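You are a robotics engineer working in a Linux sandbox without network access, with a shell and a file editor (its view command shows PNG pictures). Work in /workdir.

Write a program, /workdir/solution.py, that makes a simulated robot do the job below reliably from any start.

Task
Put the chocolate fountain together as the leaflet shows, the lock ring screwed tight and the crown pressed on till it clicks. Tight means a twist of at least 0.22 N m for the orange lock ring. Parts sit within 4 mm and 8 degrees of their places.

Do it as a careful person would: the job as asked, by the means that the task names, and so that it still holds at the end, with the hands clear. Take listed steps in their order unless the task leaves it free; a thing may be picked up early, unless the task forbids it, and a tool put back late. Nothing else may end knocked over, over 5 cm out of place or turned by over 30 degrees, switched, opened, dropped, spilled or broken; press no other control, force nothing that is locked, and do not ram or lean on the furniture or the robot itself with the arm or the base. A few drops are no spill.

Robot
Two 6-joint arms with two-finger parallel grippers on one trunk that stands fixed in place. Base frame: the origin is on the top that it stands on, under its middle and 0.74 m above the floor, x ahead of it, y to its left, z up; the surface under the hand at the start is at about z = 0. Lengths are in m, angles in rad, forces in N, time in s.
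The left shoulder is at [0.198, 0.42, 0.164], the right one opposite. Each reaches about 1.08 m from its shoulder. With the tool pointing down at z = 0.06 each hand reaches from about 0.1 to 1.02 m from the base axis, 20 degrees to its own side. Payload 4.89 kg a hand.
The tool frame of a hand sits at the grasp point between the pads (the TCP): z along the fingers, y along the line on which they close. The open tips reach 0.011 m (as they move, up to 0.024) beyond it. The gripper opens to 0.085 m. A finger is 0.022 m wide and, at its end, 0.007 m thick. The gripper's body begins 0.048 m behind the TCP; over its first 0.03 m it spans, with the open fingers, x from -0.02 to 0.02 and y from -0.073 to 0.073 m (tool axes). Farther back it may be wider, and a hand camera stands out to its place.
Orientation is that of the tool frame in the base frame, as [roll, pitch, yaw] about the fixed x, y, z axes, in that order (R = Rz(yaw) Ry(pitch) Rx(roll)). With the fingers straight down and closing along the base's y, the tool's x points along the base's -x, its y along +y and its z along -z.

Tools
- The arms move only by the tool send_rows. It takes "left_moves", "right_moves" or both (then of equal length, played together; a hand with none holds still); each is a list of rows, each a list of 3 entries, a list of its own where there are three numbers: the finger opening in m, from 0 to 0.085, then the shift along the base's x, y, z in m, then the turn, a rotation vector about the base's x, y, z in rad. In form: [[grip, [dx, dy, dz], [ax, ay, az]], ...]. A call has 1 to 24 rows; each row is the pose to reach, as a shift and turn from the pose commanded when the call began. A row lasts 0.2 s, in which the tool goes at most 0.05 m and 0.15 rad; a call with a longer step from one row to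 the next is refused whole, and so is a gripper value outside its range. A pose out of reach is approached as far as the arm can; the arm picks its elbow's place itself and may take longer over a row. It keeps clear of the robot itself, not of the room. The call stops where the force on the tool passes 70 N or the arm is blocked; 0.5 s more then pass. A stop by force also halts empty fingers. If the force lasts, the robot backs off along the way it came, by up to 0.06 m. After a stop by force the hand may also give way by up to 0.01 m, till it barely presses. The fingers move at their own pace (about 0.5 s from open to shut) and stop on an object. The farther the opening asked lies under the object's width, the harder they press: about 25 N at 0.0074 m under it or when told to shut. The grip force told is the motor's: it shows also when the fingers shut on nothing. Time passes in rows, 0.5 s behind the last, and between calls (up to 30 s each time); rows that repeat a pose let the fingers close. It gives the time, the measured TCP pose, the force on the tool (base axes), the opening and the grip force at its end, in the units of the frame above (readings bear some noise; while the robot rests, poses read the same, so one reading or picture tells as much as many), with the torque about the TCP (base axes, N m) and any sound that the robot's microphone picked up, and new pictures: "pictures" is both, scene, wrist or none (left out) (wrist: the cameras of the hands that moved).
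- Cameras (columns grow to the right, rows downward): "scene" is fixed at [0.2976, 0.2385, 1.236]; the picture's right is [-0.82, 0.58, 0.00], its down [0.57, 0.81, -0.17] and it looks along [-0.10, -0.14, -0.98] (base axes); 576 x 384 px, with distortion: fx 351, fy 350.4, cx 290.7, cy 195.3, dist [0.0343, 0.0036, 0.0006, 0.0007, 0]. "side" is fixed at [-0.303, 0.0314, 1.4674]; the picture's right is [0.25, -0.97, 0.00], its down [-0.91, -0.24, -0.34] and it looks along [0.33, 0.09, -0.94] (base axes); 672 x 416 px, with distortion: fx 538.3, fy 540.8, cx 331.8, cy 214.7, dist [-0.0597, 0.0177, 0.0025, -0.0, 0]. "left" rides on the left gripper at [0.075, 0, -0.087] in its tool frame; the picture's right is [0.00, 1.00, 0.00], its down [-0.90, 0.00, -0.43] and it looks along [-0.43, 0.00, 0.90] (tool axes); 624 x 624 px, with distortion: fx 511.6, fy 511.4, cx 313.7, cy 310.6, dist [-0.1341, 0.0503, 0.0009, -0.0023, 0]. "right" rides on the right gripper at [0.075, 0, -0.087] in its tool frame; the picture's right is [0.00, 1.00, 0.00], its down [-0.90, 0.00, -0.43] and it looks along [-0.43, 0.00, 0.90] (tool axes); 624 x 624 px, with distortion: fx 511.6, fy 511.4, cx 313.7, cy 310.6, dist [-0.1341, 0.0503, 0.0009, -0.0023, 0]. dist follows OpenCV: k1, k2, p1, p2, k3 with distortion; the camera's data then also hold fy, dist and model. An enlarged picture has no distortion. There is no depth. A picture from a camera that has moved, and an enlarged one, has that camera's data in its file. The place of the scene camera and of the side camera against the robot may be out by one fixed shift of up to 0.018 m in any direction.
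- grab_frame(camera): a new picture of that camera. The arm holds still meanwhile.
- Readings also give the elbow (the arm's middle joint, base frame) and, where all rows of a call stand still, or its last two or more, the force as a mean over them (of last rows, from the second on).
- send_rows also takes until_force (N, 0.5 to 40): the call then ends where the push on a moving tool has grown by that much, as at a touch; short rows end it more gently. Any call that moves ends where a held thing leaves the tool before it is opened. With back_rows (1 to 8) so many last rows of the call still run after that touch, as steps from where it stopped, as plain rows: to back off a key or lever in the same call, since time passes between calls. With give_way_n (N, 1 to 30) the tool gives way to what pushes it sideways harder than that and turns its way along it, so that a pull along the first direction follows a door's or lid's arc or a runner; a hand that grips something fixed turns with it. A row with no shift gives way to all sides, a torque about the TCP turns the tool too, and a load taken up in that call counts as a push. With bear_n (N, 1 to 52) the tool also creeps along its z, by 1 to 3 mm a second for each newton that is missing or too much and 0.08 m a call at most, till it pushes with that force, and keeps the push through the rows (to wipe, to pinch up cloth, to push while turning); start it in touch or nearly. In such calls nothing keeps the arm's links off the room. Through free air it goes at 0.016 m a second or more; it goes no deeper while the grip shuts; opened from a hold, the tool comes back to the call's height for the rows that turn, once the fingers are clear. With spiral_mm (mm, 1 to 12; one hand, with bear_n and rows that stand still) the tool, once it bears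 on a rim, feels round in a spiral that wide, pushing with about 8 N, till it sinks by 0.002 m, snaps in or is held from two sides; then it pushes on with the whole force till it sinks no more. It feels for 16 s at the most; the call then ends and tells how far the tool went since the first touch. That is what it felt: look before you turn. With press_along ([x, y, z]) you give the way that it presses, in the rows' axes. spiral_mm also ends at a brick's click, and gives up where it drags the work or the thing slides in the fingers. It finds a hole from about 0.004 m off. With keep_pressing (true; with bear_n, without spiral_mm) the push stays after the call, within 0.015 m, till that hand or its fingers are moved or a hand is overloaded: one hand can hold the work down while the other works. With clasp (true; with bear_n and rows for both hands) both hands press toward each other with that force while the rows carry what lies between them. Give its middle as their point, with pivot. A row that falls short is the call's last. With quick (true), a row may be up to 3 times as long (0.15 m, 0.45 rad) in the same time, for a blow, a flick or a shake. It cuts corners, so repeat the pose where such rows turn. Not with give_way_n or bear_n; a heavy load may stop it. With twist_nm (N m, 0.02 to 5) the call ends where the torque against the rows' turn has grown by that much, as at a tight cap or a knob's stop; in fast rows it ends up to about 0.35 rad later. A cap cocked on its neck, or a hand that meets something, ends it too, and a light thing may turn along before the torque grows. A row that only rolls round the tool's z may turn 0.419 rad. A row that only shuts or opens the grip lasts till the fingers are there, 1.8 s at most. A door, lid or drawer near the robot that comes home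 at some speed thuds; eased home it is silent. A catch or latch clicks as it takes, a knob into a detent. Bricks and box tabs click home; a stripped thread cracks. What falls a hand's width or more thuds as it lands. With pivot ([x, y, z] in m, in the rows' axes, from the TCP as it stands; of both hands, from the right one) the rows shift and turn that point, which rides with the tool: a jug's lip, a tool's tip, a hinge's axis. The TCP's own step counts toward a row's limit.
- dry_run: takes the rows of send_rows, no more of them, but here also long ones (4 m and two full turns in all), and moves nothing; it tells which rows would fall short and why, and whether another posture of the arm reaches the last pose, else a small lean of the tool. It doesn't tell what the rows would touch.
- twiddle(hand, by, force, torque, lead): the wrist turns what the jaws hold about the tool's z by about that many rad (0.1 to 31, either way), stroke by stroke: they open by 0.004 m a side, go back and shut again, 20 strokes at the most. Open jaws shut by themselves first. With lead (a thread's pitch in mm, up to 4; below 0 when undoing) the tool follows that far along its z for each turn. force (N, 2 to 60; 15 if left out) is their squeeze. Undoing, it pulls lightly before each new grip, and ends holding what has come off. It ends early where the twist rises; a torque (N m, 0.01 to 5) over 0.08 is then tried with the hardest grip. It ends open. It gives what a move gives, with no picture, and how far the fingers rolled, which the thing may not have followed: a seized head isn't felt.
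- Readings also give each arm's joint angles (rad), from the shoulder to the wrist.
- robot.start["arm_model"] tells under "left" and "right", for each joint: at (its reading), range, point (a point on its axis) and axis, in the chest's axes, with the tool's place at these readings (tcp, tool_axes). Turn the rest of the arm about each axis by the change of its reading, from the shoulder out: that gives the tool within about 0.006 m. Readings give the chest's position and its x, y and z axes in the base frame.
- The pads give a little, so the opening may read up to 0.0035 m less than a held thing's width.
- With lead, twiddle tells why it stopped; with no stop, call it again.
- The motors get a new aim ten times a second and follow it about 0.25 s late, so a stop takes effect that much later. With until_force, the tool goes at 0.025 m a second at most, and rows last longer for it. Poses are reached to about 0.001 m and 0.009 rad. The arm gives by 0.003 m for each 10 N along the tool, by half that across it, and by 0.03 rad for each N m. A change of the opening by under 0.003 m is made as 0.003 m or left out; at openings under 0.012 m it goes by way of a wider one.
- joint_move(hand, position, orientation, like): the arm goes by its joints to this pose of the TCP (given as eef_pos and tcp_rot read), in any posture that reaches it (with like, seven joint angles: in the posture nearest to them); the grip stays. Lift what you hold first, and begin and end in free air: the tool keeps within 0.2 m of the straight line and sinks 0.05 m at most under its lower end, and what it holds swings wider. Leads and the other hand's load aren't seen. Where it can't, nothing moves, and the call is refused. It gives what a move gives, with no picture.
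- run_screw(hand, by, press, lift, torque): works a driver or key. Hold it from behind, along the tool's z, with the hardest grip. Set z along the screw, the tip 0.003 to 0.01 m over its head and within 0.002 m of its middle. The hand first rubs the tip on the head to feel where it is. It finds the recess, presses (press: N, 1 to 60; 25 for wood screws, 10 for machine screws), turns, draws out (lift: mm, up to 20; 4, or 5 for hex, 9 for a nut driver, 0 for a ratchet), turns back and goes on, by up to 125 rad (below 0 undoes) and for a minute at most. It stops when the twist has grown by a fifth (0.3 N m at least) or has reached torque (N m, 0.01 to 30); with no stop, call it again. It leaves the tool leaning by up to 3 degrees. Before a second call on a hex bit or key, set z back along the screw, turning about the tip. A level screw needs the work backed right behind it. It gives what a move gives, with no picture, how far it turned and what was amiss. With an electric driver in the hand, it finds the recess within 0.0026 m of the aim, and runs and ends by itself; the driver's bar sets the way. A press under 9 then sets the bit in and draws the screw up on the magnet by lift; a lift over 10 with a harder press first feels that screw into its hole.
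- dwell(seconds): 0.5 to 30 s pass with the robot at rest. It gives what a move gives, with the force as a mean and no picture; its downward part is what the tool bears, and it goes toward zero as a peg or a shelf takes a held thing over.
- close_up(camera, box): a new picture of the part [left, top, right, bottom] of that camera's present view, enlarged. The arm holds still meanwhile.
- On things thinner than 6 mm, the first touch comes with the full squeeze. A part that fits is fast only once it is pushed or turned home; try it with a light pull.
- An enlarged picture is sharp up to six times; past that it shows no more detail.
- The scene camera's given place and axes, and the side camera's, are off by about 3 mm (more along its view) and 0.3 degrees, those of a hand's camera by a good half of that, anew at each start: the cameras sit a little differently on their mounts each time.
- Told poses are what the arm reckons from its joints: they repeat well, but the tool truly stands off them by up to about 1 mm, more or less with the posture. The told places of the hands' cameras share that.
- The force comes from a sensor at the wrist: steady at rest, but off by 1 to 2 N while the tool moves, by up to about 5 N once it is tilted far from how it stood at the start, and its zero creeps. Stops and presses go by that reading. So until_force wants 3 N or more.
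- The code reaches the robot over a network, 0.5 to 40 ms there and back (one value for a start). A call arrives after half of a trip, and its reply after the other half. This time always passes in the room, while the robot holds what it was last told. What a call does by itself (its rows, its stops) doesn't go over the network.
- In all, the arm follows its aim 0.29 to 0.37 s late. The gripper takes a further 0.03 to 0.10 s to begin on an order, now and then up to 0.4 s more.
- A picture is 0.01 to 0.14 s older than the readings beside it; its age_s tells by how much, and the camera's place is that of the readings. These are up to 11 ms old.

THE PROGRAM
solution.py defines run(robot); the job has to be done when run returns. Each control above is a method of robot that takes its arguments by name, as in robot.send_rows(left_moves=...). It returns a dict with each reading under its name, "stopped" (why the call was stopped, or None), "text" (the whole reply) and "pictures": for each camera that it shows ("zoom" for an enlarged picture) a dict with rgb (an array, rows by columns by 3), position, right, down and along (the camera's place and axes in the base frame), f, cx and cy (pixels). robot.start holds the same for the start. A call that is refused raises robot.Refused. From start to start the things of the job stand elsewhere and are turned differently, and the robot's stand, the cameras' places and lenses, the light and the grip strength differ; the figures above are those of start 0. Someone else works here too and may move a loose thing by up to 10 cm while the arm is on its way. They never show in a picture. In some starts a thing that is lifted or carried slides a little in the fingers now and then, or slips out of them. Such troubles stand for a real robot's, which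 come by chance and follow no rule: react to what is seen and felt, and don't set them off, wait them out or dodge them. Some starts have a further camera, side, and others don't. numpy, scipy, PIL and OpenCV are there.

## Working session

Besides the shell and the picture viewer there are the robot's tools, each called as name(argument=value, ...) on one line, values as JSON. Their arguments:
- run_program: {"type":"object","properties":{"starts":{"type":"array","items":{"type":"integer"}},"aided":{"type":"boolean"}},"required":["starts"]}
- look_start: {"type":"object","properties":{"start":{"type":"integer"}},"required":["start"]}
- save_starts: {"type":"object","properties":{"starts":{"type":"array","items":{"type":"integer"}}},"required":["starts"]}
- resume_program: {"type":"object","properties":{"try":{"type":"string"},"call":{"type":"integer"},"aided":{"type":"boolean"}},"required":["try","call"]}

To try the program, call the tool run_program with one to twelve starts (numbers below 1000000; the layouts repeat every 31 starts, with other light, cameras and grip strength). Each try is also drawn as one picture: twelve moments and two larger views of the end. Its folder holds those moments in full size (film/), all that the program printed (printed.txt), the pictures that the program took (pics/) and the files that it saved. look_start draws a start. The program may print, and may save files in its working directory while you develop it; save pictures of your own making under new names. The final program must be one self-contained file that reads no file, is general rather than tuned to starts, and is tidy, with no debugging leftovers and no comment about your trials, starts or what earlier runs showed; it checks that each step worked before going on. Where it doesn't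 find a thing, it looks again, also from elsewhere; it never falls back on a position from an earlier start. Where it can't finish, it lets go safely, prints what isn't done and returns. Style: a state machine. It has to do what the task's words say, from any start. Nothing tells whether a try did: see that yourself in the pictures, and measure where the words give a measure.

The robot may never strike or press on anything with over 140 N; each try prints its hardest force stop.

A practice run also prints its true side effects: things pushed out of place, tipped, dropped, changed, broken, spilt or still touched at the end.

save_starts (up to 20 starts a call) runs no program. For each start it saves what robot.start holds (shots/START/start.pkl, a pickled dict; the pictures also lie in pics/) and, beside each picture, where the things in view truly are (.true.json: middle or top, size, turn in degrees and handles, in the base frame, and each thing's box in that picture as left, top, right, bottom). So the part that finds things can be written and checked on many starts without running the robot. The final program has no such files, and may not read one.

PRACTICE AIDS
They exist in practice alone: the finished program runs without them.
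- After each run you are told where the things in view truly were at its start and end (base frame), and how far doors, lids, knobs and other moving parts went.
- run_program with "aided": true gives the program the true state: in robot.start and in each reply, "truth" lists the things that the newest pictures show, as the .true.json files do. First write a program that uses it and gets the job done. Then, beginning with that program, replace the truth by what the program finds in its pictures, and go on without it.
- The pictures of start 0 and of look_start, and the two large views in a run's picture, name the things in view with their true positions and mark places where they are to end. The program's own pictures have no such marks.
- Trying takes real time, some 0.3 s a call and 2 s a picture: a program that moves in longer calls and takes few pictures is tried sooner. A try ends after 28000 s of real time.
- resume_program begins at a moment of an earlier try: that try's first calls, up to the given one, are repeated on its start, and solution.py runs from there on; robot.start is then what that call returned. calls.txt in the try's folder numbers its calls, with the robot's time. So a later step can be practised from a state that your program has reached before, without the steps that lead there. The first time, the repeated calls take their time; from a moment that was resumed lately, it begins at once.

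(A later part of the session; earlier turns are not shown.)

```bash
cd /workdir; cat src/30_room.py src/70_measure.py; cat cl.sh
```

```text
# --------------------------------------------------------------------------------------- the room and paths

LEAFLET_WIDTH, LEAFLET_DEPTH = 0.42, 0.193
LEAFLET_TOP = np.array([0.153, 0.0, 0.265])     # the upper edge of its leaning face, from the lower one
CLUTTER_HEIGHT = 0.16       # nothing loose on the table is taller


@dataclass
class Room:
    """What an arm has to keep clear of, apart from itself."""
    other_arm: tuple            # its capsules
    posts: np.ndarray           # upright cylinders on the table: x, y, radius, height
    leaflet: Pose               # the middle of its lower edge, x pointing away from the robot; or None
    bounds: np.ndarray          # the least and the greatest x and y

    def gaps(self, centres, radii):
        """The least gap (n,) between spheres and the things on the table or the walls."""
        gap = np.minimum(centres[..., :2] - self.bounds[0], self.bounds[1] - centres[..., :2]).min(axis=-1)
        if len(self.posts):
            beside = length(centres[..., None, :2] - self.posts[:, :2]) - self.posts[:, 2]
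            above = centres[..., None, 2] - self.posts[:, 3]
            outside = np.hypot(np.maximum(beside, 0), np.maximum(above, 0))
            gap = np.minimum(gap, (outside + np.minimum(np.maximum(beside, above), 0)).min(axis=-1))
        if self.leaflet is not None:
            x, y, z = np.moveaxis(self.leaflet.inward(centres), -1, 0)
            face = (z * LEAFLET_TOP[0] - x * LEAFLET_TOP[2]) / length(LEAFLET_TOP)
            sides = [face, -x, x - LEAFLET_DEPTH, z - LEAFLET_TOP[2], np.abs(y) - LEAFLET_WIDTH / 2]
            gap = np.minimum(gap, np.max(sides, axis=0) - 0.008)
        return (gap - radii).min(axis=1)

    def spare(self, spheres, mast, other_arm, things):
        """The room (n,) that spheres have beyond these margins."""
        return np.min([gaps_to_capsules(*spheres, MAST) - mast, gaps_to_capsules(*spheres, self.other_arm) - other_arm,
                       self.gaps(*spheres) - things], axis=0)


class Planner:
    """Tells how much room one arm has in given postures, and finds paths between them."""

    LINK_MARGIN = 0.033
    SHUN = 0.15                 # the joints keep this far from a shunned posture

    def __init__(self, kinematics, shunned, room, hand_room, opening, load=None):
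        """The hand's room lacks those things that the hand is meant to work on."""
        self.kinematics, self.shunned, self.room, self.hand_room = kinematics, shunned, room, hand_room
        self.hand = hand_spheres(opening)
        self.load = np.zeros((0, 4)) if load is None else load

    def clearance(self, q):
        """The room to spare (n,) beyond the needed margins; below zero, a posture is not allowed."""
        spare = np.full(len(q), -1.0)
        valid = np.flatnonzero(~np.isnan(q[:, 0]))
        for first in range(0, len(valid), 400):
            rows = valid[first:first + 400]
            spare[rows] = self._clearance(q[rows])
        return spare

    def _clearance(self, q):
        places, axes, own = self.kinematics.forward(q)
        hand, load = ((places[:, None] + np.einsum("nij,kj->nki", axes, spheres[:, :3]), spheres[:, 3])
                      for spheres in (self.hand, self.load))
        wrist = beads(own, [6, 7], 5)
        links = beads(own, [2, 3, 4, 5], 7)
        gaps = [gaps_to_capsules(*hand, own, [0, 3, 4]) - 0.03,
                gaps_to_capsules(*hand, own, [1]) - 0.045,
                gaps_to_capsules(*hand, own, [2]) - 0.022,
                gaps_to_capsules(*wrist, own, slice(0, 4)) - 0.045,
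                (hand[0][..., 2] - hand[1])[:, hand[1] > 0.015].min(axis=1) - 0.008,
                (wrist[0][..., 2] - wrist[1]).min(axis=1) - 0.045]
        gaps += [self.hand_room.spare(hand, mast=0.008, other_arm=0.048, things=0.005),
                 self.room.spare(wrist, mast=0.035, other_arm=0.052, things=0.03),
                 self.room.spare(links, mast=0.045, other_arm=0.052, things=self.LINK_MARGIN)]
        gaps += [0.1 * (length(q - posture) - self.SHUN) for posture in self.shunned]
        if len(self.load):
            gaps += [gaps_to_capsules(*load, own, slice(0, 5)) - 0.02,
                     self.hand_room.spare(load, mast=0.0, other_arm=0.02, things=0.004)]
        return np.min(gaps, axis=0)

    def clearance_of(self, poses):
        return self.clearance(self.kinematics.solve_poses(poses))

    def barred(self, a, b):
        """Does something by the arm's foot keep its shoulder from swinging between the postures a and b?"""
        headings = np.arange(-np.pi, np.pi, 0.03)
        shoulders = beads(self.kinematics.forward(np.outer(headings, np.eye(6)[0]))[2], [2], 7)
        blocked = headings[self.room.gaps(*shoulders) < self.LINK_MARGIN - 0.001]
        low, high = np.minimum(a[..., 0], b[..., 0]) + 0.1, np.maximum(a[..., 0], b[..., 0]) - 0.1
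        return np.searchsorted(blocked, low) < np.searchsorted(blocked, high)

    def _upright_leg(self, q, height):
        """The postures on the way straight up from q to a height."""
        places, axes, _ = self.kinematics.forward(q[None])
        rise = height - places[0, 2]
        if rise < 0.005:
            return q[None]
        steps = np.linspace(0, rise, int(rise / 0.012) + 2)[1:, None]
        leg = self.kinematics.solve(places + steps * UP, np.repeat(axes, len(steps), axis=0))
        return np.unwrap(np.vstack([q, leg]), axis=0)

    @staticmethod
    def _swing(a, b):
        weight = np.array([1.0, 1.0, 1.0, 0.6, 0.6, 0.3])
        return np.linspace(a, b, int(np.max(np.abs(b - a) * weight) / 0.025) + 2)

    def _lowest(self, q):
        places, axes, _ = self.kinematics.forward(q)
        spheres = np.vstack([self.hand, self.load])
        return (places[:, None, 2] + axes[:, 2] @ spheres[:, :3].T - spheres[:, 3]).min(axis=1)

    def route(self, start, goal):
        """Postures (n, 6) that lead up from start, across and down to goal; or None."""
        if self.barred(start, goal):
            return None
        ends = np.array([start, goal])
        near_ends = np.minimum(self.clearance(ends) - 0.003, 0.0)
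        top = self.kinematics.forward(ends)[0][:, 2].max()
        legs = []
        for height in [top] + [h for h in (0.16, 0.22, 0.28, 0.34, 0.4, 0.46, 0.52) if h > top + 0.02]:
            up, down = self._upright_leg(start, height), self._upright_leg(goal, height)
            if self.clearance(up).min() >= near_ends[0] and self.clearance(down).min() >= near_ends[1]:
                legs.append((up, down))
        legs.append((start[None], goal[None]))
        for wanted in (0.02, 0.0):
            for up, down in legs:
                across = self._swing(up[-1], down[-1])
                if self._passable(across, wanted):
                    return np.vstack([up, across, down[::-1]])
        for via in self._detours(start, goal):
            for up, down in legs[::-2]:
                first, second = self._swing(up[-1], via), self._swing(via, down[-1])
                if self._passable(first, 0.0) and self._passable(second, 0.0):
                    return np.vstack([up, first, second, down[::-1]])
        return None

    def _passable(self, q, wanted):
        """Is there the wanted room all along? Close to its ends a swing may be as tight and low as they are."""
        places = self.kinematics.forward(q)[0]
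        gone = np.stack([length(places - places[end]) + 0.1 * np.abs(q - q[end]).max(axis=1) for end in (0, -1)])
        lowest = self._lowest(q)
        if np.any(lowest < np.minimum(CLUTTER_HEIGHT + 0.015, (lowest[[0, -1], None] - 0.03 + 0.5 * gone).min(axis=0))):
            return False
        spare = self.clearance(q)
        return np.all(spare >= np.minimum(wanted, (spare[[0, -1], None] - 0.004 + 0.1 * gone).min(axis=0)))

    def _detours(self, start, goal):
        """Free and high postures to pass through, those that lengthen the way least first."""
        spread = np.array([0.7, 0.4, 0.4, 0.5, 0.4, 0.8])
        q = (start + goal) / 2 + spread * np.random.default_rng(0).normal(size=(500, 6))
        q = self.kinematics.solve(*self.kinematics.forward(q)[:2])
        q = q[self.clearance(q) > 0.02]
        q = q[self._lowest(q) > CLUTTER_HEIGHT + 0.015]
        return q[np.argsort(length(q - start) + length(q - goal))][:40]


# --------------------------------------------------------------------------------------- measuring from close by

def views_all_round(shop, arm, middle, least_distance):
    """Up to four views of a point, from near and far, with the hand turned differently for each."""
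    poses = [arm.gazing(middle, least_distance + more, yaw, slant)
             for yaw in YAWS for more, slant in ((0.0, 0.35), (0.09, 0.2), (0.04, 0.65))]
    usable = np.flatnonzero(shop.visible_shares(arm, poses, middle + 0.04 * circle(8), np.ones(8)) > 0.7)
    usable = usable[np.argsort(arm.kinematics.solve_poses(poses)[usable, 5])]
    for count, sector in enumerate(np.array_split(usable, 4)):
        ranks = np.abs(np.arange(len(sector)) - len(sector) / 2) + len(sector) * (sector % 3 != count % 2)
        path = next(filter(None, (shop.path(arm, poses[i]) for i in sector[np.argsort(ranks)][:3])), None)
        if path:
            arm.move(path)
            yield shop.look(arm)


def calibrate(shop, arm):
    """Find how the camera truly sits on its hand, from views of the fountain with the hand turned all round.

    The unknown errors are those of the fountain's place, of the camera's place and of the camera's axes.
    """
    height, place = stacked(shop.fitted).solid.height, shop.places[BASE]
    middle = place.p + max(height - 0.06, 0.07) * UP
    expected = np.array([10, 10, 0.7, 1.5, 1.5, 1.5, 3, 3, 3]) * MM
    sightings = [(view.camera, match_fountain(shop, view, shop.fitted, 3 * MM * np.eye(3)))
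                 for view in views_all_round(shop, arm, middle, 0.19 + height - middle[2])]
    good = [(camera, match) for camera, match in sightings if match.merit > FOUND]
    if 2 * len(good) < len(sightings):
        if shop.fitted == [BASE]:
            del shop.places[BASE]
        raise Setback(f"the {arm.name} camera does not see the fountain")
    effects, misses = [np.diag(0.4 * MM / expected)], [np.zeros(9)]
    for camera, match in good:
        effects.append(np.hstack([np.eye(3), -camera.R, np.cross(middle - camera.p, camera.R.T).T]))
        misses.append(match.pose.p - flat(place.p))
    errors = np.linalg.lstsq(np.vstack(effects), np.concatenate(misses), rcond=None)[0]
    shop.places[BASE] = Pose(flat(place.p + errors[:3]))
    arm.mount = arm.mount.carry(Pose(errors[3:6], turn(errors[6:])))
    arm.calibrated = True


def measure_hold(arm):
    """Match the part in the hand in the last picture. It may have slid along the pads and turned between them."""
    part, pose, view = arm.hold.part, arm.held_pose, arm.view(arm.unshaded())
    x, y, z = arm.pose.R.T
    sideways = np.cross(y, pose.axis)
    colour = "any" if part is COLUMN else part.colour       # in the air, the column's sides mirror the table
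    by_its_rim = part is CROWN              # then it can also rock from side to side
    pivot = part.solid.height if by_its_rim else pose.inward(arm.pose.outward(0.01 * UP))[2]
    shifts, turns = np.array([x, z, 0.15 * y]) * MM, np.array([0.015 * y, (0.1 if by_its_rim else 0.003) * sideways])

    def swung(pose, axis, most):
        hinge = pose.outward(pivot * UP)
        angles = np.arange(0, most, 1.2 * MM / max(part.solid.radius, part.solid.height))
        spins = [turn(angle * axis) for angle in np.r_[angles, -angles[1:]]]
        return [Pose(hinge + spin @ (pose.p - hinge), spin @ pose.R) for spin in spins]

    poses = swung(pose, sideways, 0.22) if by_its_rim else [pose]
    match = view.locate(part.solid, colour, poses, 0.4 * shifts, 0.4 * turns, pivot, reach=0.7 * MM)
    start = match.pose if by_its_rim else pose
    for slide in (0.0, 0.01, 0.02) if part is COLUMN else (0.0,):
        poses = swung(start.raised(-slide), y, 0.4 if slide else 0.3)
        moved = view.locate(part.solid, colour, poses, 3 * shifts, 3 * turns, pivot, reach=0.01)
        if moved.edges > 0.5:
            match = match.unless(moved, 0.06 if moved.doubt < 0.8 * MM else 0.25)
        if match.edges > 0.7:
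            break
    return match


def match_fountain(shop, view, parts, shifts):
    """Match the fountain that these parts make. If it turns out to stand elsewhere, that is a setback."""
    fountain, place = stacked(parts), shop.places[BASE]
    match = view.locate(fountain.solid, fountain.colour, [place], shifts)
    if match.edges < 0.55:
        elsewhere = view.locate(fountain.solid, fountain.colour, [place], shifts, reach=0.11)
        if elsewhere.edges > match.edges + 0.2 and elsewhere.merit > FOUND:
            match = elsewhere
    if match.edges > 0.5 and length(flat(match.pose.p - place.p)) > 0.012:
        shop.places[BASE] = Pose(flat(match.pose.p))
        raise Setback("the fountain has moved")
    return match


def sight_fountain(shop, view, parts):
    """Update the fountain's place from a view. Tells whether it showed well enough for that."""
    match = match_fountain(shop, view, parts, np.diag([2, 2, 0.3]) * MM)
    clear = match.edges > 0.55 and match.doubt < 0.8 * MM
    if clear:
        shop.places[BASE] = Pose(flat(match.pose.p))
    return clear


def measure_fitted(shop, view, part):
    """Match a part that is expected on the fountain: in its seat, leaning there, or hanging somewhere above it."""
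    if not sight_fountain(shop, view, shop.fitted + [part]):
        sight_fountain(shop, view, shop.fitted)
    seat = shop.places[BASE].raised(part.seat)
    freedom = np.diag([0.4, 0.4, 2]) * MM, 0.015 * np.eye(3)[:2]
    rises = np.arange(0, part.mouth - part.seat + 0.004, 1.5 * MM)
    guesses = [[seat.raised(rise) for rise in some] for some in np.array_split(rises, 6)]
    if part is AUGER:
        guesses.append([Pose.along(seat.p, UP + slope) for slope in square(0.12, 0.01) if length(slope) < 0.12])
    matches = [view.fit(part.solid, part.colour, seat.raised(rise), *freedom) for rise in (0, 0.003, 0.006)]
    matches += [view.locate(part.solid, part.colour, poses, *freedom, reach=1.5 * MM) for poses in guesses]
    return max(matches, key=merit_of)


def side_views(shop, arm, part):
    """Slanting views of the part's seat, from up to three sides in turn."""
    middle = shop.places[BASE].p + (part.seat + 0.6 * part.solid.height) * UP
    points = np.vstack([middle + part.solid.radius * circle(8) + rise * part.solid.height * UP for rise in (-0.4, 0.4)])
    poses = [arm.gazing(middle, distance, yaw, slant)
             for yaw in YAWS for distance, slant in ((0.26, 0.8), (0.28, 0.55))]
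    merits = shop.visible_shares(arm, poses, points, np.ones(len(points)))
    merits = np.where(merits > 0.5, merits + [0.5 * pose.axis[2] - 0.15 * arm.way_to(pose) for pose in poses], -np.inf)
    for _ in range(3):
        view = shop.look_from_best([(merit, arm, pose) for merit, pose in zip(merits, poses) if merit > -np.inf])
        if view is None:
            raise Setback(f"the {arm.name} camera does not get round the fountain")
        yield view
        merits -= [length(pose.p - arm.pose.p) < 0.1 for pose in poses]
#!/bin/bash
# compact log lines
sed -E 's/ \[-?[0-9.]+,-?[0-9.]+,-?[0-9.]+\] F\[/ F[/; s/M\[[^]]*\]//; s/stopped in row [0-9]+ \((left|right) hand\): the force on the tool changed by as much as was asked.{0,25}/TOUCH/' | cut -c1-${1:-220}
```

```bash
cd /workdir; tail -n 75 runs/042_start29/log.txt | cut -c1-220
```

```text
  303 t=862.3  r1 [65,[0.9,-0.8,-0.1]]  -> [0.8,190.3,367.3] [3.141,0.578,2.883] F[1.6,0.4,0.5] M[-0.04,0.2,-0.03] w0.066 g0.1  
  304 t=863.2  r1 [65,[0.0,0.0,0.0]] {'pictures': 'wrist'} -> [0.7,190.2,367.3] [3.141,0.578,2.883] F[1.5,0.4,0.7] M[-0.03,0.19,-0.03] w0.066 g0.1  
   fit#92 match_fountain fountain e=0.76 c=0.62 d=0.35 p=[ 74.7 170.8   0.4] moved=[0.3 0.4 0.4] lean=0.0 true_err [ 0.7 -0.2  0.4] tilt 0
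   fit#93 measure_fitted crown e=0.76 c=0.80 d=0.58 p=[ 74.7 171.  204.9] moved=[0.3 0.5 0.9] lean=0.2 true_err [ 0.8 -0.  -0.1] tilt 0
== press crown t=863.2 call=304 cpu=177 
PRINT crown: the right arm finds no way
== recover crown t=863.2 call=304 cpu=178 
  305 t=866.0  r2 [65,[0.0,0.0,0.0]]  -> [0.8,190.2,367.3] [3.141,0.578,2.883] F[1.4,0.6,0.6] M[-0.05,0.18,-0.04] w0.066 g0.1  
== inspect crown t=866.0 call=305 cpu=178 
  306 t=866.9  r1 [65,[-0.7,0.2,-0.0]]  -> [-0.6,189.8,367.3] [3.141,0.578,2.883] F[1.3,0.7,0.1] M[-0.07,0.13,-0.05] w0.066 g0.0  
  307 t=867.8  r1 [65,[0.0,0.0,0.0]] {'pictures': 'wrist'} -> [-0.5,189.9,367.4] [3.141,0.578,2.883] F[1.4,0.9,0.3] M[-0.1,0.15,-0.06] w0.066 g0.0  
   fit#94 match_fountain fountain e=0.77 c=0.62 d=0.35 p=[ 74.5 171.    0.4] moved=[-0.2  0.1  0.4] lean=0.0 true_err [ 0.5 -0.   0.4] tilt 0
   fit#95 measure_fitted crown e=0.76 c=0.81 d=0.58 p=[ 74.5 171.1 205. ] moved=[-0.2  0.2  1. ] lean=0.2 true_err [0.5 0.1 0. ] tilt 0
== press crown t=867.8 call=307 cpu=179 
PRINT crown: the right arm finds no way
== recover crown t=867.8 call=307 cpu=181 
  308 t=871.2  r2 [65,[0.0,0.0,0.0]]  -> [-0.5,189.9,367.4] [3.141,0.578,2.883] F[1.4,0.9,0.2] M[-0.1,0.14,-0.07] w0.066 g0.1  
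== inspect crown t=871.2 call=308 cpu=181 
  309 t=872.1  r1 [65,[0.4,0.6,-0.1]]  -> [0.6,190.3,367.2] [3.141,0.578,2.883] F[0.8,0.4,0.0] M[-0.06,0.05,-0.03] w0.066 g0.0  
  310 t=872.9  r1 [65,[0.0,0.0,0.0]] {'pictures': 'wrist'} -> [0.6,190.2,367.2] [3.141,0.578,2.883] F[0.8,0.5,0.0] M[-0.06,0.05,-0.03] w0.066 g0.2  
   fit#96 match_fountain fountain e=0.75 c=0.62 d=0.35 p=[ 74.6 170.9   0.4] moved=[ 0.1 -0.1  0.4] lean=0.0 true_err [ 0.6 -0.1  0.4] tilt 0
   fit#97 measure_fitted crown e=0.77 c=0.80 d=0.58 p=[ 74.2 170.9 205.6] moved=[-0.3 -0.1  1.6] lean=0.5 true_err [ 0.2 -0.   0.6] tilt 0
== press crown t=872.9 call=310 cpu=181 
PRINT crown: the right arm finds no way
== recover crown t=872.9 call=310 cpu=183 
  311 t=876.3  r2 [65,[0.0,0.0,0.0]]  -> [0.6,190.2,367.2] [3.141,0.578,2.883] F[1.1,0.7,0.1] M[-0.08,0.09,-0.04] w0.066 g0.1  
== inspect crown t=876.3 call=311 cpu=183 
  312 t=877.2  r1 [65,[-0.6,0.2,0.1]]  -> [-1.0,190.7,367.2] [3.141,0.578,2.873] F[1.6,0.7,-0.8] M[-0.1,0.1,-0.06] w0.066 g0.0  
  313 t=878.0  r1 [65,[0.0,0.0,0.0]] {'pictures': 'wrist'} -> [-1.0,190.7,367.1] [3.141,0.578,2.875] F[1.7,0.6,-0.9] M[-0.09,0.1,-0.05] w0.066 g0.1  
   fit#98 match_fountain fountain e=0.78 c=0.62 d=0.34 p=[ 74.3 170.9   0.4] moved=[-0.3  0.1  0.4] lean=0.0 true_err [ 0.3 -0.1  0.4] tilt 0
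   fit#99 measure_fitted crown e=0.80 c=0.76 d=0.58 p=[ 74.3 171.1 204.9] moved=[-0.3  0.2  0.9] lean=0.2 true_err [ 0.4  0.1 -0.1] tilt 0
== press crown t=878.0 call=313 cpu=184 
PRINT crown: the right arm finds no way
== recover crown t=878.0 call=313 cpu=185 
  314 t=881.1  r2 [65,[0.0,0.0,0.0]]  -> [-1.0,190.7,367.2] [3.141,0.578,2.875] F[1.7,0.7,-0.9] M[-0.1,0.1,-0.06] w0.066 g0.1  
== inspect crown t=881.1 call=314 cpu=185 
  315 t=882.0  r1 [65,[0.7,-0.2,0.1]]  -> [0.2,191.0,367.2] [-3.135,0.585,2.878] F[1.5,0.6,-0.3] M[-0.07,0.13,-0.05] w0.066 g0.0  
  316 t=882.8  r1 [65,[0.0,0.0,0.0]] {'pictures': 'wrist'} -> [0.2,190.9,367.3] [-3.135,0.585,2.878] F[1.8,0.6,-0.1] M[-0.06,0.17,-0.04] w0.066 g0.1  
   fit#100 match_fountain fountain e=0.77 c=0.63 d=0.35 p=[ 74.6 171.3   0.4] moved=[0.3 0.4 0.4] lean=0.0 true_err [0.6 0.3 0.4] tilt 0
   fit#101 measure_fitted crown e=0.78 c=0.80 d=0.58 p=[ 74.1 171.3 205.5] moved=[-0.2  0.4  1.5] lean=0.4 true_err [0.2 0.4 0.5] tilt 0
== press crown t=882.8 call=316 cpu=186 
PRINT crown: the right arm finds no way
== recover crown t=882.8 call=316 cpu=187 
  317 t=886.2  r2 [65,[0.0,0.0,0.0]]  -> [0.2,190.9,367.3] [-3.135,0.585,2.878] F[1.3,0.7,-0.2] M[-0.07,0.11,-0.05] w0.066 g0.1  
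== inspect crown t=886.2 call=317 cpu=187 
  318 t=887.1  r1 [65,[-0.2,-0.1,-0.0]]  -> [0.2,190.8,367.2] [-3.141,0.577,2.883] F[2.0,0.4,0.1] M[-0.05,0.21,-0.04] w0.066 g0.1  
  319 t=887.9  r1 [65,[0.0,0.0,0.0]] {'pictures': 'wrist'} -> [0.2,190.7,367.3] [-3.141,0.577,2.883] F[2.1,0.3,0.1] M[-0.03,0.23,-0.03] w0.066 g0.0  
   fit#102 match_fountain fountain e=0.72 c=0.62 d=0.35 p=[ 74.  171.1   0.3] moved=[-0.6 -0.2  0.3] lean=0.0 true_err [-0.   0.1  0.3] tilt 0
   fit#103 measure_fitted crown e=0.76 c=0.80 d=0.58 p=[ 74.  171.2 205. ] moved=[-0.6 -0.1  1. ] lean=0.3 true_err [0.1 0.3 0. ] tilt 0
== press crown t=887.9 call=319 cpu=188 
PRINT crown: the right arm finds no way
== recover crown t=887.9 call=319 cpu=189 
  320 t=890.7  r2 [65,[0.0,0.0,0.0]]  -> [0.2,190.7,367.3] [-3.141,0.577,2.883] F[2.1,0.4,-0.2] M[-0.05,0.2,-0.04] w0.066 g0.1  
== inspect crown t=890.7 call=320 cpu=189 
  321 t=891.6  r1 [65,[-0.8,-0.1,-0.0]]  -> [-0.8,190.0,367.3] [-3.141,0.577,2.883] F[2.2,0.5,0.1] M[-0.05,0.25,-0.05] w0.066 g0.1  
  322 t=892.4  r1 [65,[0.0,0.0,0.0]] {'pictures': 'wrist'} -> [-0.7,190.0,367.3] [-3.141,0.577,2.883] F[2.2,0.5,0.0] M[-0.05,0.24,-0.04] w0.066 g0.0  
   fit#104 match_fountain fountain e=0.73 c=0.61 d=0.35 p=[ 74.1 170.8   0.4] moved=[ 0.1 -0.3  0.4] lean=0.0 true_err [ 0.1 -0.2  0.4] tilt 0
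   fit#105 measure_fitted crown e=0.76 c=0.78 d=0.58 p=[ 73.7 170.9 205.3] moved=[-0.3 -0.2  1.3] lean=0.5 true_err [-0.2 -0.   0.3] tilt 0
== press crown t=892.4 call=322 cpu=190 
PRINT crown: the right arm finds no way
== recover crown t=892.4 call=322 cpu=191 
  323 t=895.2  r2 [65,[0.0,0.0,0.0]]  -> [-0.7,190.0,367.3] [-3.141,0.577,2.883] F[2.2,0.4,0.2] M[-0.05,0.26,-0.05] w0.066 g0.0  
== inspect crown t=895.2 call=323 cpu=191 
  324 t=896.1  r1 [65,[0.1,0.3,-0.0]]  -> [-1.4,190.6,367.3] [3.135,0.585,2.869] F[2.4,0.8,-0.1] M[-0.08,0.27,-0.08] w0.066 g0.1  
  325 t=896.9  r1 [65,[0.0,0.0,0.0]] {'pictures': 'wrist'} -> [-1.4,190.7,367.3] [3.135,0.585,2.869] F[2.2,0.6,-0.3] M[-0.06,0.22,-0.06] w0.066 g0.1  
   fit#106 match_fountain fountain e=0.74 c=0.62 d=0.36 p=[ 74.2 170.4   0.4] moved=[ 0.2 -0.4  0.4] lean=0.0 true_err [ 0.2 -0.6  0.4] tilt 0
   fit#107 measure_fitted crown e=0.76 c=0.81 d=0.58 p=[ 74.2 170.6 205.2] moved=[ 0.1 -0.2  1.2] lean=0.1 true_err [ 0.2 -0.4  0.2] tilt 0
== press crown t=896.9 call=325 cpu=192 
PRINT crown: the right arm finds no way
== give_up crown t=896.9 call=325 cpu=193 
== recover crown t=896.9 call=325 cpu=193 
  326 t=900.0  r2 [65,[0.0,0.0,0.0]]  -> [-1.4,190.7,367.3] [3.135,0.585,2.869] F[2.3,0.6,-0.2] M[-0.06,0.26,-0.08] w0.066 g0.0  
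  327 t=908.5  r22 [65,[418.3,-598.0,233.4]]  -> [417.1,-408.1,600.6] [3.136,-0.004,2.801] F[1.2,1.4,-0.1] M[-0.21,0.16,0.0] w0.066 g0.1  
PRINT Not done: crown
== end t=908.5 calls=327 cpu=197
```

```bash
cd /workdir; awk '/== carry crown/{f=1} f' runs/042_start29/log.txt | head -50 | cut -c1-260; cat runs/042_start29/printed.txt | head -40
```

```text
== carry crown t=818.0 call=279 cpu=165 
  280 t=821.4  r12 [0,[-351.9,-92.1,149.1]]  -> [102.9,154.3,260.8] [-3.14,-0.154,2.622] F[1.6,0.6,-0.1] M[-0.09,0.2,0.01] w0.0405 g40.5  
== align crown t=821.4 call=280 cpu=165 
  281 t=822.2  r1 [0,[0.0,0.0,0.0]] {'pictures': 'wrist'} -> [103.1,154.4,260.8] [3.142,-0.154,2.62] F[1.8,0.7,-0.1] M[-0.11,0.25,0.02] w0.0405 g40.9  
   fit#80 measure_hold crown e=0.81 c=0.78 d=0.43 p=[100.5 156.  234.1] moved=[-0.   0.1 -0. ] lean=0.3 true_err [ 0.4 -1.   0.1] tilt 1
   fit#81 match_fountain fountain e=0.76 c=0.64 d=0.19 p=[ 74.5 170.5   0. ] moved=[ 0.2 -0.5  0. ] lean=0.0 true_err [ 0.5 -0.5  0. ] tilt 0
== insert crown t=822.2 call=281 cpu=166 
  282 t=824.5  r6 [0,[-25.8,14.5,-12.1]]  -> [77.4,169.7,248.5] [-3.138,-0.164,2.619] F[1.1,1.1,0.5] M[-0.19,0.14,0.04] w0.0405 g41.0  
  283 t=826.3  r6 [0,[-0.1,-0.8,-12.8]] {'until_force': 5} -> [77.0,168.5,235.3] [-3.142,-0.15,2.62] F[1.2,1.5,0.4] M[-0.18,0.14,0.04] w0.0405 g40.6  
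  284 t=828.8  r9 [0,[0.3,0.4,-7.6]] {'until_force': 12} -> [77.4,169.2,231.5] [-3.138,-0.159,2.619] F[0.7,0.0,6.9] M[-0.16,0.14,0.03] w0.0405 g40.1  
  285 t=830.4  r2 [65,[0.0,0.0,0.0]]  -> [77.4,169.1,231.8] [-3.136,-0.159,2.619] F[1.1,0.9,0.5] M[-0.16,0.14,0.02] w0.066 g0.0  
  286 t=832.2  r6 [65,[0.0,0.0,60.0]]  -> [77.5,168.6,288.0] [-3.136,-0.159,2.619] F[1.5,1.0,-0.3] M[-0.16,0.19,0.02] w0.066 g0.2  
== inspect crown t=832.2 call=286 cpu=166 
  287 t=835.2  r11 [65,[-77.6,21.5,79.3]]  -> [-0.7,190.1,367.8] [3.141,0.58,2.883] F[2.0,0.2,-0.4] M[-0.03,0.16,-0.02] w0.066 g0.0  
  288 t=836.0  r1 [65,[0.0,0.0,0.0]] {'pictures': 'wrist'} -> [-0.7,190.0,367.8] [3.141,0.578,2.883] F[1.9,0.3,-0.3] M[-0.04,0.16,-0.03] w0.066 g0.0  
   fit#82 match_fountain fountain e=0.75 c=0.67 d=0.35 p=[ 74.4 170.8   0.4] moved=[-0.1  0.3  0.4] lean=0.0 true_err [ 0.4 -0.2  0.4] tilt 0
   fit#83 measure_fitted crown e=0.76 c=0.83 d=0.58 p=[ 74.4 170.9 205. ] moved=[-0.1  0.4  1. ] lean=0.2 true_err [ 0.5 -0.   0. ] tilt 0
== press crown t=836.0 call=288 cpu=166 
  289 t=840.1  l13 [72,[241.0,-93.3,-191.8]]  -> [435.0,657.2,409.2] [3.138,0.004,-2.272] F[-0.2,0.0,1.6] M[0.0,-0.05,-0.01] w0.072 g0.0  
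PRINT crown: the right arm finds no way
== recover crown t=840.1 call=289 cpu=167 
  290 t=841.2  r2 [65,[0.0,0.0,0.0]]  -> [-0.7,190.0,367.7] [3.141,0.578,2.883] F[1.8,0.3,-0.1] M[-0.02,0.15,-0.03] w0.066 g0.0  
== inspect crown t=841.2 call=290 cpu=167 
  291 t=842.1  r1 [65,[0.5,0.3,-0.4]]  -> [0.3,190.4,367.7] [3.141,0.578,2.883] F[1.9,0.0,-0.6] M[-0.02,0.14,-0.01] w0.066 g0.1  
  292 t=842.9  r1 [65,[0.0,0.0,0.0]] {'pictures': 'wrist'} -> [0.3,190.4,367.7] [3.141,0.578,2.883] F[2.0,-0.1,-0.5] M[-0.01,0.16,0.0] w0.066 g0.0  
   fit#84 match_fountain fountain e=0.76 c=0.62 d=0.35 p=[ 74.4 170.8   0.4] moved=[ 0.  -0.   0.4] lean=0.0 true_err [ 0.4 -0.2  0.4] tilt 0
   fit#85 measure_fitted crown e=0.77 c=0.80 d=0.58 p=[ 74.3 170.9 205.2] moved=[-0.1  0.1  1.2] lean=0.2 true_err [ 0.4 -0.   0.2] tilt 0
== press crown t=842.9 call=292 cpu=168 
PRINT crown: the right arm finds no way
== recover crown t=842.9 call=292 cpu=169 
  293 t=846.5  r2 [65,[0.0,0.0,0.0]]  -> [0.3,190.4,367.7] [3.141,0.578,2.883] F[2.0,0.0,-0.6] M[-0.02,0.15,-0.01] w0.066 g0.0  
== inspect crown t=846.5 call=293 cpu=169 
  294 t=847.4  r1 [65,[-0.5,-0.1,-0.4]]  -> [0.4,190.7,366.6] [-3.135,0.585,2.878] F[1.7,0.0,-0.1] M[-0.01,0.15,0.0] w0.066 g0.0  
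  295 t=848.2  r1 [65,[0.0,0.0,0.0]] {'pictures': 'wrist'} -> [0.4,190.7,366.4] [-3.135,0.585,2.878] F[1.8,0.1,-0.1] M[-0.02,0.15,-0.01] w0.066 g0.1  
   fit#86 match_fountain fountain e=0.78 c=0.62 d=0.34 p=[ 74.7 171.    0.3] moved=[0.2 0.2 0.3] lean=0.0 true_err [ 0.7 -0.   0.3] tilt 0
   fit#87 measure_fitted crown e=0.77 c=0.83 d=0.58 p=[ 74.6 171.1 205.2] moved=[0.2 0.3 1.2] lean=0.2 true_err [0.6 0.1 0.2] tilt 0
== press crown t=848.2 call=295 cpu=170 
PRINT crown: the right arm finds no way
== recover crown t=848.2 call=295 cpu=172 
  296 t=851.7  r2 [65,[0.0,0.0,0.0]]  -> [0.4,190.7,366.5] [-3.135,0.585,2.878] F[2.2,0.0,0.0] M[-0.01,0.22,-0.02] w0.066 g0.1  
== inspect crown t=851.7 call=296 cpu=172 
  297 t=852.5  r1 [65,[-0.3,-0.1,0.8]]  -> [-0.7,190.0,367.5] [-3.141,0.577,2.883] F[2.1,0.5,-0.3] M[-0.07,0.2,-0.05] w0.066 g0.1  
  298 t=853.4  r1 [65,[0.0,0.0,0.0]] {'pictures': 'wrist'} -> [-0.7,190.0,367.6] [-3.141,0.577,2.883] F[1.9,0.6,-0.4] M[-0.08,0.18,-0.05] w0.066 g0.0  
   fit#88 match_fountain fountain e=0.75 c=0.62 d=0.35 p=[ 74.  170.7   0.4] moved=[-0.7 -0.3  0.4] lean=0.0 true_err [-0.  -0.3  0.4] tilt 0
   fit#89 measure_fitted crown e=0.75 c=0.83 d=0.58 p=[ 74.  170.8 205. ] moved=[-0.7 -0.2  1. ] lean=0.3 true_err [ 0.  -0.1 -0. ] tilt 0
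== press crown t=853.4 call=298 cpu=173 
PRINT crown: the right arm finds no way
== recover crown t=853.4 call=298 cpu=174 
  299 t=856.8  r2 [65,[0.0,0.0,0.0]]  -> [-0.6,190.0,367.5] [-3.141,0.577,2.883] F[1.9,0.5,-0.4] M[-0.06,0.16,-0.04] w0.066 g0.0  
== inspect crown t=856.8 call=299 cpu=174 
['jam column', 'jam column']
basin: the right arm finds no way
basin: fitted, -0.1 mm from its seat, leaning by 0.2 degrees
lock ring: screwed tight with 0.35 N m, -0.4 mm from its seat, leaning by 0.8 degrees
auger: fitted, +1.3 mm from its seat, leaning by 0.8 degrees
INJECT jam column call 154
column: it stuck 33 mm above its seat
auger: fitted, -0.2 mm from its seat, leaning by 0.1 degrees
INJECT jam column call 179
column: it stuck 13 mm above its seat
auger: fitted, -0.5 mm from its seat, leaning by 0.2 degrees
column: fitted, +0.6 mm from its seat, leaning by 0.3 degrees
large tier: fitted, +0.3 mm from its seat, leaning by 0.2 degrees
medium tier: fitted, +0.2 mm from its seat, leaning by 0.5 degrees
small tier: fitted, +0.3 mm from its seat, leaning by 0.4 degrees
crown: the right arm finds no way
crown: the right arm finds no way
crown: the right arm finds no way
crown: the right arm finds no way
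crown: the right arm finds no way
crown: the right arm finds no way
crown: the right arm finds no way
crown: the right arm finds no way
crown: the right arm finds no way
crown: the right arm finds no way
crown: the right arm finds no way
crown: the right arm finds no way
crown: the right arm finds no way
Not done: crown
```

```bash
cd /workdir; for d in runs/039_* runs/04[0-2]_* runs/02[89]_*; do [ -f $d/log.txt ] || continue; echo "$d"; awk '/== insert crown/{f=1} /== inspect crown/{f=0} f' $d/log.txt | grep -E "until_force': 12" | ./cl.sh 230; done 2>/dev/null | head -120
```

```text
runs/039_start11
  215 t=607.7  l9 [0,[-0.3,0.0,-7.5]] {'until_force': 12} -> [352.1,-15.8,231.8] F[-0.1,1.2,7.7]  w0.0409 g34.4  
runs/039_start14
  187 t=522.0  l9 [0,[-0.0,0.2,-8.3]] {'until_force': 12} -> [438.7,199.7,230.5] F[-0.9,1.6,7.2]  w0.041 g39.8  {'heard': 'snap'}
runs/039_start17
  211 t=553.4  l9 [0,[0.2,0.0,-8.2]] {'until_force': 12} -> [381.2,141.4,231.1] F[-0.8,-1.1,7.1]  w0.0413 g36.5  {'heard': 'snap'}
runs/039_start2
  196 t=536.4  l9 [0,[-0.6,0.0,-7.8]] {'until_force': 12} -> [286.1,52.3,231.2] F[-0.4,0.6,8.7]  w0.0403 g42.3  {'heard': 'snap'}
runs/039_start25
  191 t=524.4  l9 [0,[0.0,0.3,-7.5]] {'until_force': 12} -> [313.9,126.2,231.7] F[-0.9,0.9,8.7]  w0.04 g32.0  {'heard': 'snap'}
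runs/039_start28
  191 t=501.8  l9 [0,[-0.2,0.4,-7.4]] {'until_force': 12} -> [376.9,187.0,230.9] F[-1.7,-1.8,8.9]  w0.0404 g37.7  {'heard': 'snap'}
runs/039_start6
  190 t=525.4  l8 [0,[-0.3,-0.1,-7.1]] {'until_force': 12} -> [357.3,191.5,231.8] F[-0.5,0.5,7.7]  w0.0413 g23.2  
runs/039_start628
runs/039_start631
  197 t=522.3  l9 [0,[0.6,0.1,-8.2]] {'until_force': 12} -> [353.4,-15.5,230.6] F[-0.5,1.0,8.0]  w0.0405 g39.6  {'heard': 'snap'}
runs/039_start638
  225 t=594.3  l10 [0,[0.2,0.4,-8.7]] {'until_force': 12} -> [334.4,49.6,232.7] F[-1.3,-0.5,9.1]  w0.0403 g40.2  {'heard': 'snap'}
runs/039_start640
  196 t=537.8  l10 [0,[0.9,-0.0,-8.8]] {'until_force': 12} -> [301.0,51.4,231.2] F[-1.3,-0.4,9.5]  w0.0403 g44.4  {'heard': 'snap'}
runs/039_start641
  213 t=552.6  r9 [0,[-0.1,0.1,-7.6]] {'until_force': 12} -> [455.2,118.6,230.8] F[-1.0,-0.4,7.8]  w0.0411 g31.5  {'heard': 'snap'}
runs/040_start12
runs/040_start19
runs/040_start22
  280 t=783.2  l9 [0,[0.3,-0.2,-8.0]] {'until_force': 12} -> [281.9,97.2,230.6] F[0.0,-0.5,9.4]  w0.0403 g36.3  {'heard': 'snap'}
runs/040_start26
  298 t=824.5  r10 [0,[-0.0,0.1,-8.5]] {'until_force': 12} -> [235.4,149.7,231.7] F[-0.6,-0.3,6.8]  w0.0416 g24.0  {'heard': 'snap'}
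runs/040_start3
  299 t=898.4  r9 [0,[0.4,-0.3,-8.3]] {'until_force': 12} -> [315.9,-37.4,231.5] F[-0.2,0.1,7.3]  w0.0404 g37.5  {'heard': 'snap'}
runs/040_start5
runs/040_start628
runs/040_start641
  340 t=996.3  r10 [0,[0.2,-0.0,-8.4]] {'until_force': 12} -> [454.3,118.5,230.9] F[-0.3,0.2,1.4]  w0.0411 g31.6 TOUCH {'heard': 'snap'}
runs/041_start0
runs/041_start12
runs/041_start19
runs/041_start21
runs/041_start628
runs/041_start8
runs/042_start17
  228 t=608.4  l9 [0,[-0.2,0.0,-7.4]] {'until_force': 12} -> [380.8,141.8,231.1] F[0.2,0.4,7.9]  w0.0413 g37.4  {'heard': 'snap'}
runs/042_start18
  268 t=667.7  l9 [0,[0.2,0.3,-7.8]] {'until_force': 12} -> [333.6,47.3,230.8] F[-1.5,-0.3,5.0]  w0.0396 g35.9  {'heard': 'snap'}
runs/042_start2
  238 t=658.8  l9 [0,[-0.1,0.1,-8.1]] {'until_force': 12} -> [285.2,53.7,231.0] F[0.7,-0.4,8.0]  w0.0403 g42.5  {'heard': 'snap'}
runs/042_start25
  257 t=716.4  l9 [0,[-0.3,0.5,-7.8]] {'until_force': 12} -> [313.0,127.0,231.3] F[0.2,-0.3,6.4]  w0.04 g32.2  {'heard': 'snap'}
runs/042_start29
  284 t=828.8  r9 [0,[0.3,0.4,-7.6]] {'until_force': 12} -> [77.4,169.2,231.5] F[0.7,0.0,6.9]  w0.0405 g40.1  
runs/042_start628
runs/042_start8
  180 t=502.7  l9 [0,[-0.2,-0.8,-7.8]] {'until_force': 12} -> [409.4,213.8,231.0] F[0.6,1.4,8.8]  w0.0409 g40.7  {'heard': 'snap'}
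runs/028_start372
  183 t=519.8  l10 [0,[0.5,0.2,-8.8]] {'until_force': 12} -> [238.0,164.8,231.2] F[-0.9,0.0,9.6]  w0.0405 g23.0  {'heard': 'snap'}
runs/028_start373
  198 t=565.1  l10 [0,[0.1,0.1,-8.6]] {'until_force': 12} -> [237.3,91.5,231.5] F[-0.2,1.6,11.0]  w0.0409 g23.2  {'heard': 'snap'}
runs/028_start374
  213 t=656.9  l9 [0,[0.2,0.1,-7.9]] {'until_force': 12} -> [285.4,52.9,230.5] F[0.6,1.9,9.3]  w0.0404 g39.6  {'heard': 'snap'}
runs/028_start375
  194 t=561.7  r9 [0,[-0.3,-0.5,-7.8]] {'until_force': 12} -> [315.9,-39.8,231.4] F[-0.4,1.1,8.4]  w0.0413 g30.9  {'heard': 'snap'}
runs/028_start376
  182 t=520.3  l9 [0,[0.0,-0.3,-7.9]] {'until_force': 12} -> [287.7,51.9,231.0] F[-1.7,1.8,9.3]  w0.0401 g24.5  {'heard': 'snap'}
runs/028_start377
  190 t=556.4  r9 [0,[-0.1,-0.3,-7.8]] {'until_force': 12} -> [202.0,1.4,231.5] F[0.1,-0.7,7.9]  w0.0408 g30.0  {'heard': 'snap'}
runs/028_start378
  193 t=556.8  l9 [0,[-0.1,-0.2,-8.2]] {'until_force': 12} -> [357.4,197.0,231.4] F[-0.6,-0.1,7.8]  w0.0415 g27.9  {'heard': 'snap'}
runs/028_start379
  183 t=540.7  l9 [0,[-0.0,0.4,-8.0]] {'until_force': 12} -> [284.3,-32.1,230.9] F[-2.2,0.2,7.8]  w0.0416 g40.2  {'heard': 'snap'}
runs/028_start381
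  193 t=566.3  r9 [0,[-0.1,-0.1,-7.3]] {'until_force': 12} -> [327.7,132.9,230.3] F[-0.9,-0.2,7.0]  w0.04 g35.2  
runs/028_start382
  198 t=560.7  r9 [0,[0.3,0.0,-7.9]] {'until_force': 12} -> [234.9,233.7,231.5] F[0.2,-1.1,7.8]  w0.0415 g38.3  {'heard': 'snap'}
runs/028_start385
  195 t=558.6  r10 [0,[0.2,-0.2,-8.6]] {'until_force': 12} -> [302.2,132.8,231.5] F[-0.5,-1.1,8.3]  w0.0408 g30.8  {'heard': 'snap'}
runs/028_start401
  253 t=757.4  r10 [0,[-0.3,0.5,-8.4]] {'until_force': 12} -> [77.4,169.9,230.5] F[0.1,-0.6,0.2]  w0.0405 g29.6 TOUCH {'heard': 'snap'}
```

```bash
cd /workdir; cat fake.py | head -120; cat t_fake.py | head -60; ls shots | head -50
```

```text
"""kinematics-only stand-in for the robot (dev): moves exactly, checks the row limits"""
import numpy as np,pickle,copy
from scipy.spatial.transform import Rotation as Rot
class Fake:
    class Refused(Exception): pass
    def __init__(s,start,Kin):
        s.start=pickle.load(open(f'/workdir/shots/{start}/start.pkl','rb'));s.r=dict(s.start);s.t=0;s.calls=0
        s.K={h:Kin(s.start['arm_model'][h]) for h in('left','right')}
    def send_rows(s,left_moves=None,right_moves=None,**kw):
        h='left' if left_moves else 'right';rows=left_moves or right_moves;assert 1<=len(rows)<=24
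        d=np.array([[0,0,0]]+[r[1] for r in rows]);w=Rot.from_rotvec([[0,0,0]]+[r[2] for r in rows])
        assert np.linalg.norm(np.diff(d,axis=0),axis=1).max()<=.05 and (w[1:]*w[:-1].inv()).magnitude().max()<=.15,(np.linalg.norm(np.diff(d,axis=0),axis=1).max(),(w[1:]*w[:-1].inv()).magnitude().max())
        r=s.r=dict(s.r);p=np.array(r[h+'_eef_pos'])+d;R=w*Rot.from_euler('xyz',r[h+'_tcp_rot'])
        q=s.K[h].solve(p,R.as_matrix())
        if np.isnan(q[1:]).any(): print('   FAKE: NaN rows',np.isnan(q[:,0]).astype(int))
        r[h+'_eef_pos']=p[-1].tolist();r[h+'_tcp_rot']=R[-1].as_euler('xyz').tolist();r[h+'_joint angles']=np.insert(q[-1],2,0).tolist()
        r[h+'_grip_width']=rows[-1][0];r['stopped']=None;s.t+=.2*len(rows)+.5;r['time']=s.t;s.calls+=1
        if kw.get('pictures'): r=s.grab_frame(h)
        return r
    def grab_frame(s,camera):
        r=dict(s.r);pic=dict(s.start['pictures'][camera]);pic['rgb']=np.full((624,624,3),(70,110,95),np.uint8);r['pictures']={camera:pic};return r
import sys,time,solution as S,fake
for s in sys.argv[1:]:
    print('start',s);f=fake.Fake(int(s),S.Kinematics);S.run(f)
0
1
10
100
1001
11
12
123456
13
14
15
16
17
18
19
2
20
21
22
23
24
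25
26
27
28
29
3
30
31
4
48
49
5
5002
6
7
70003
8
9
```

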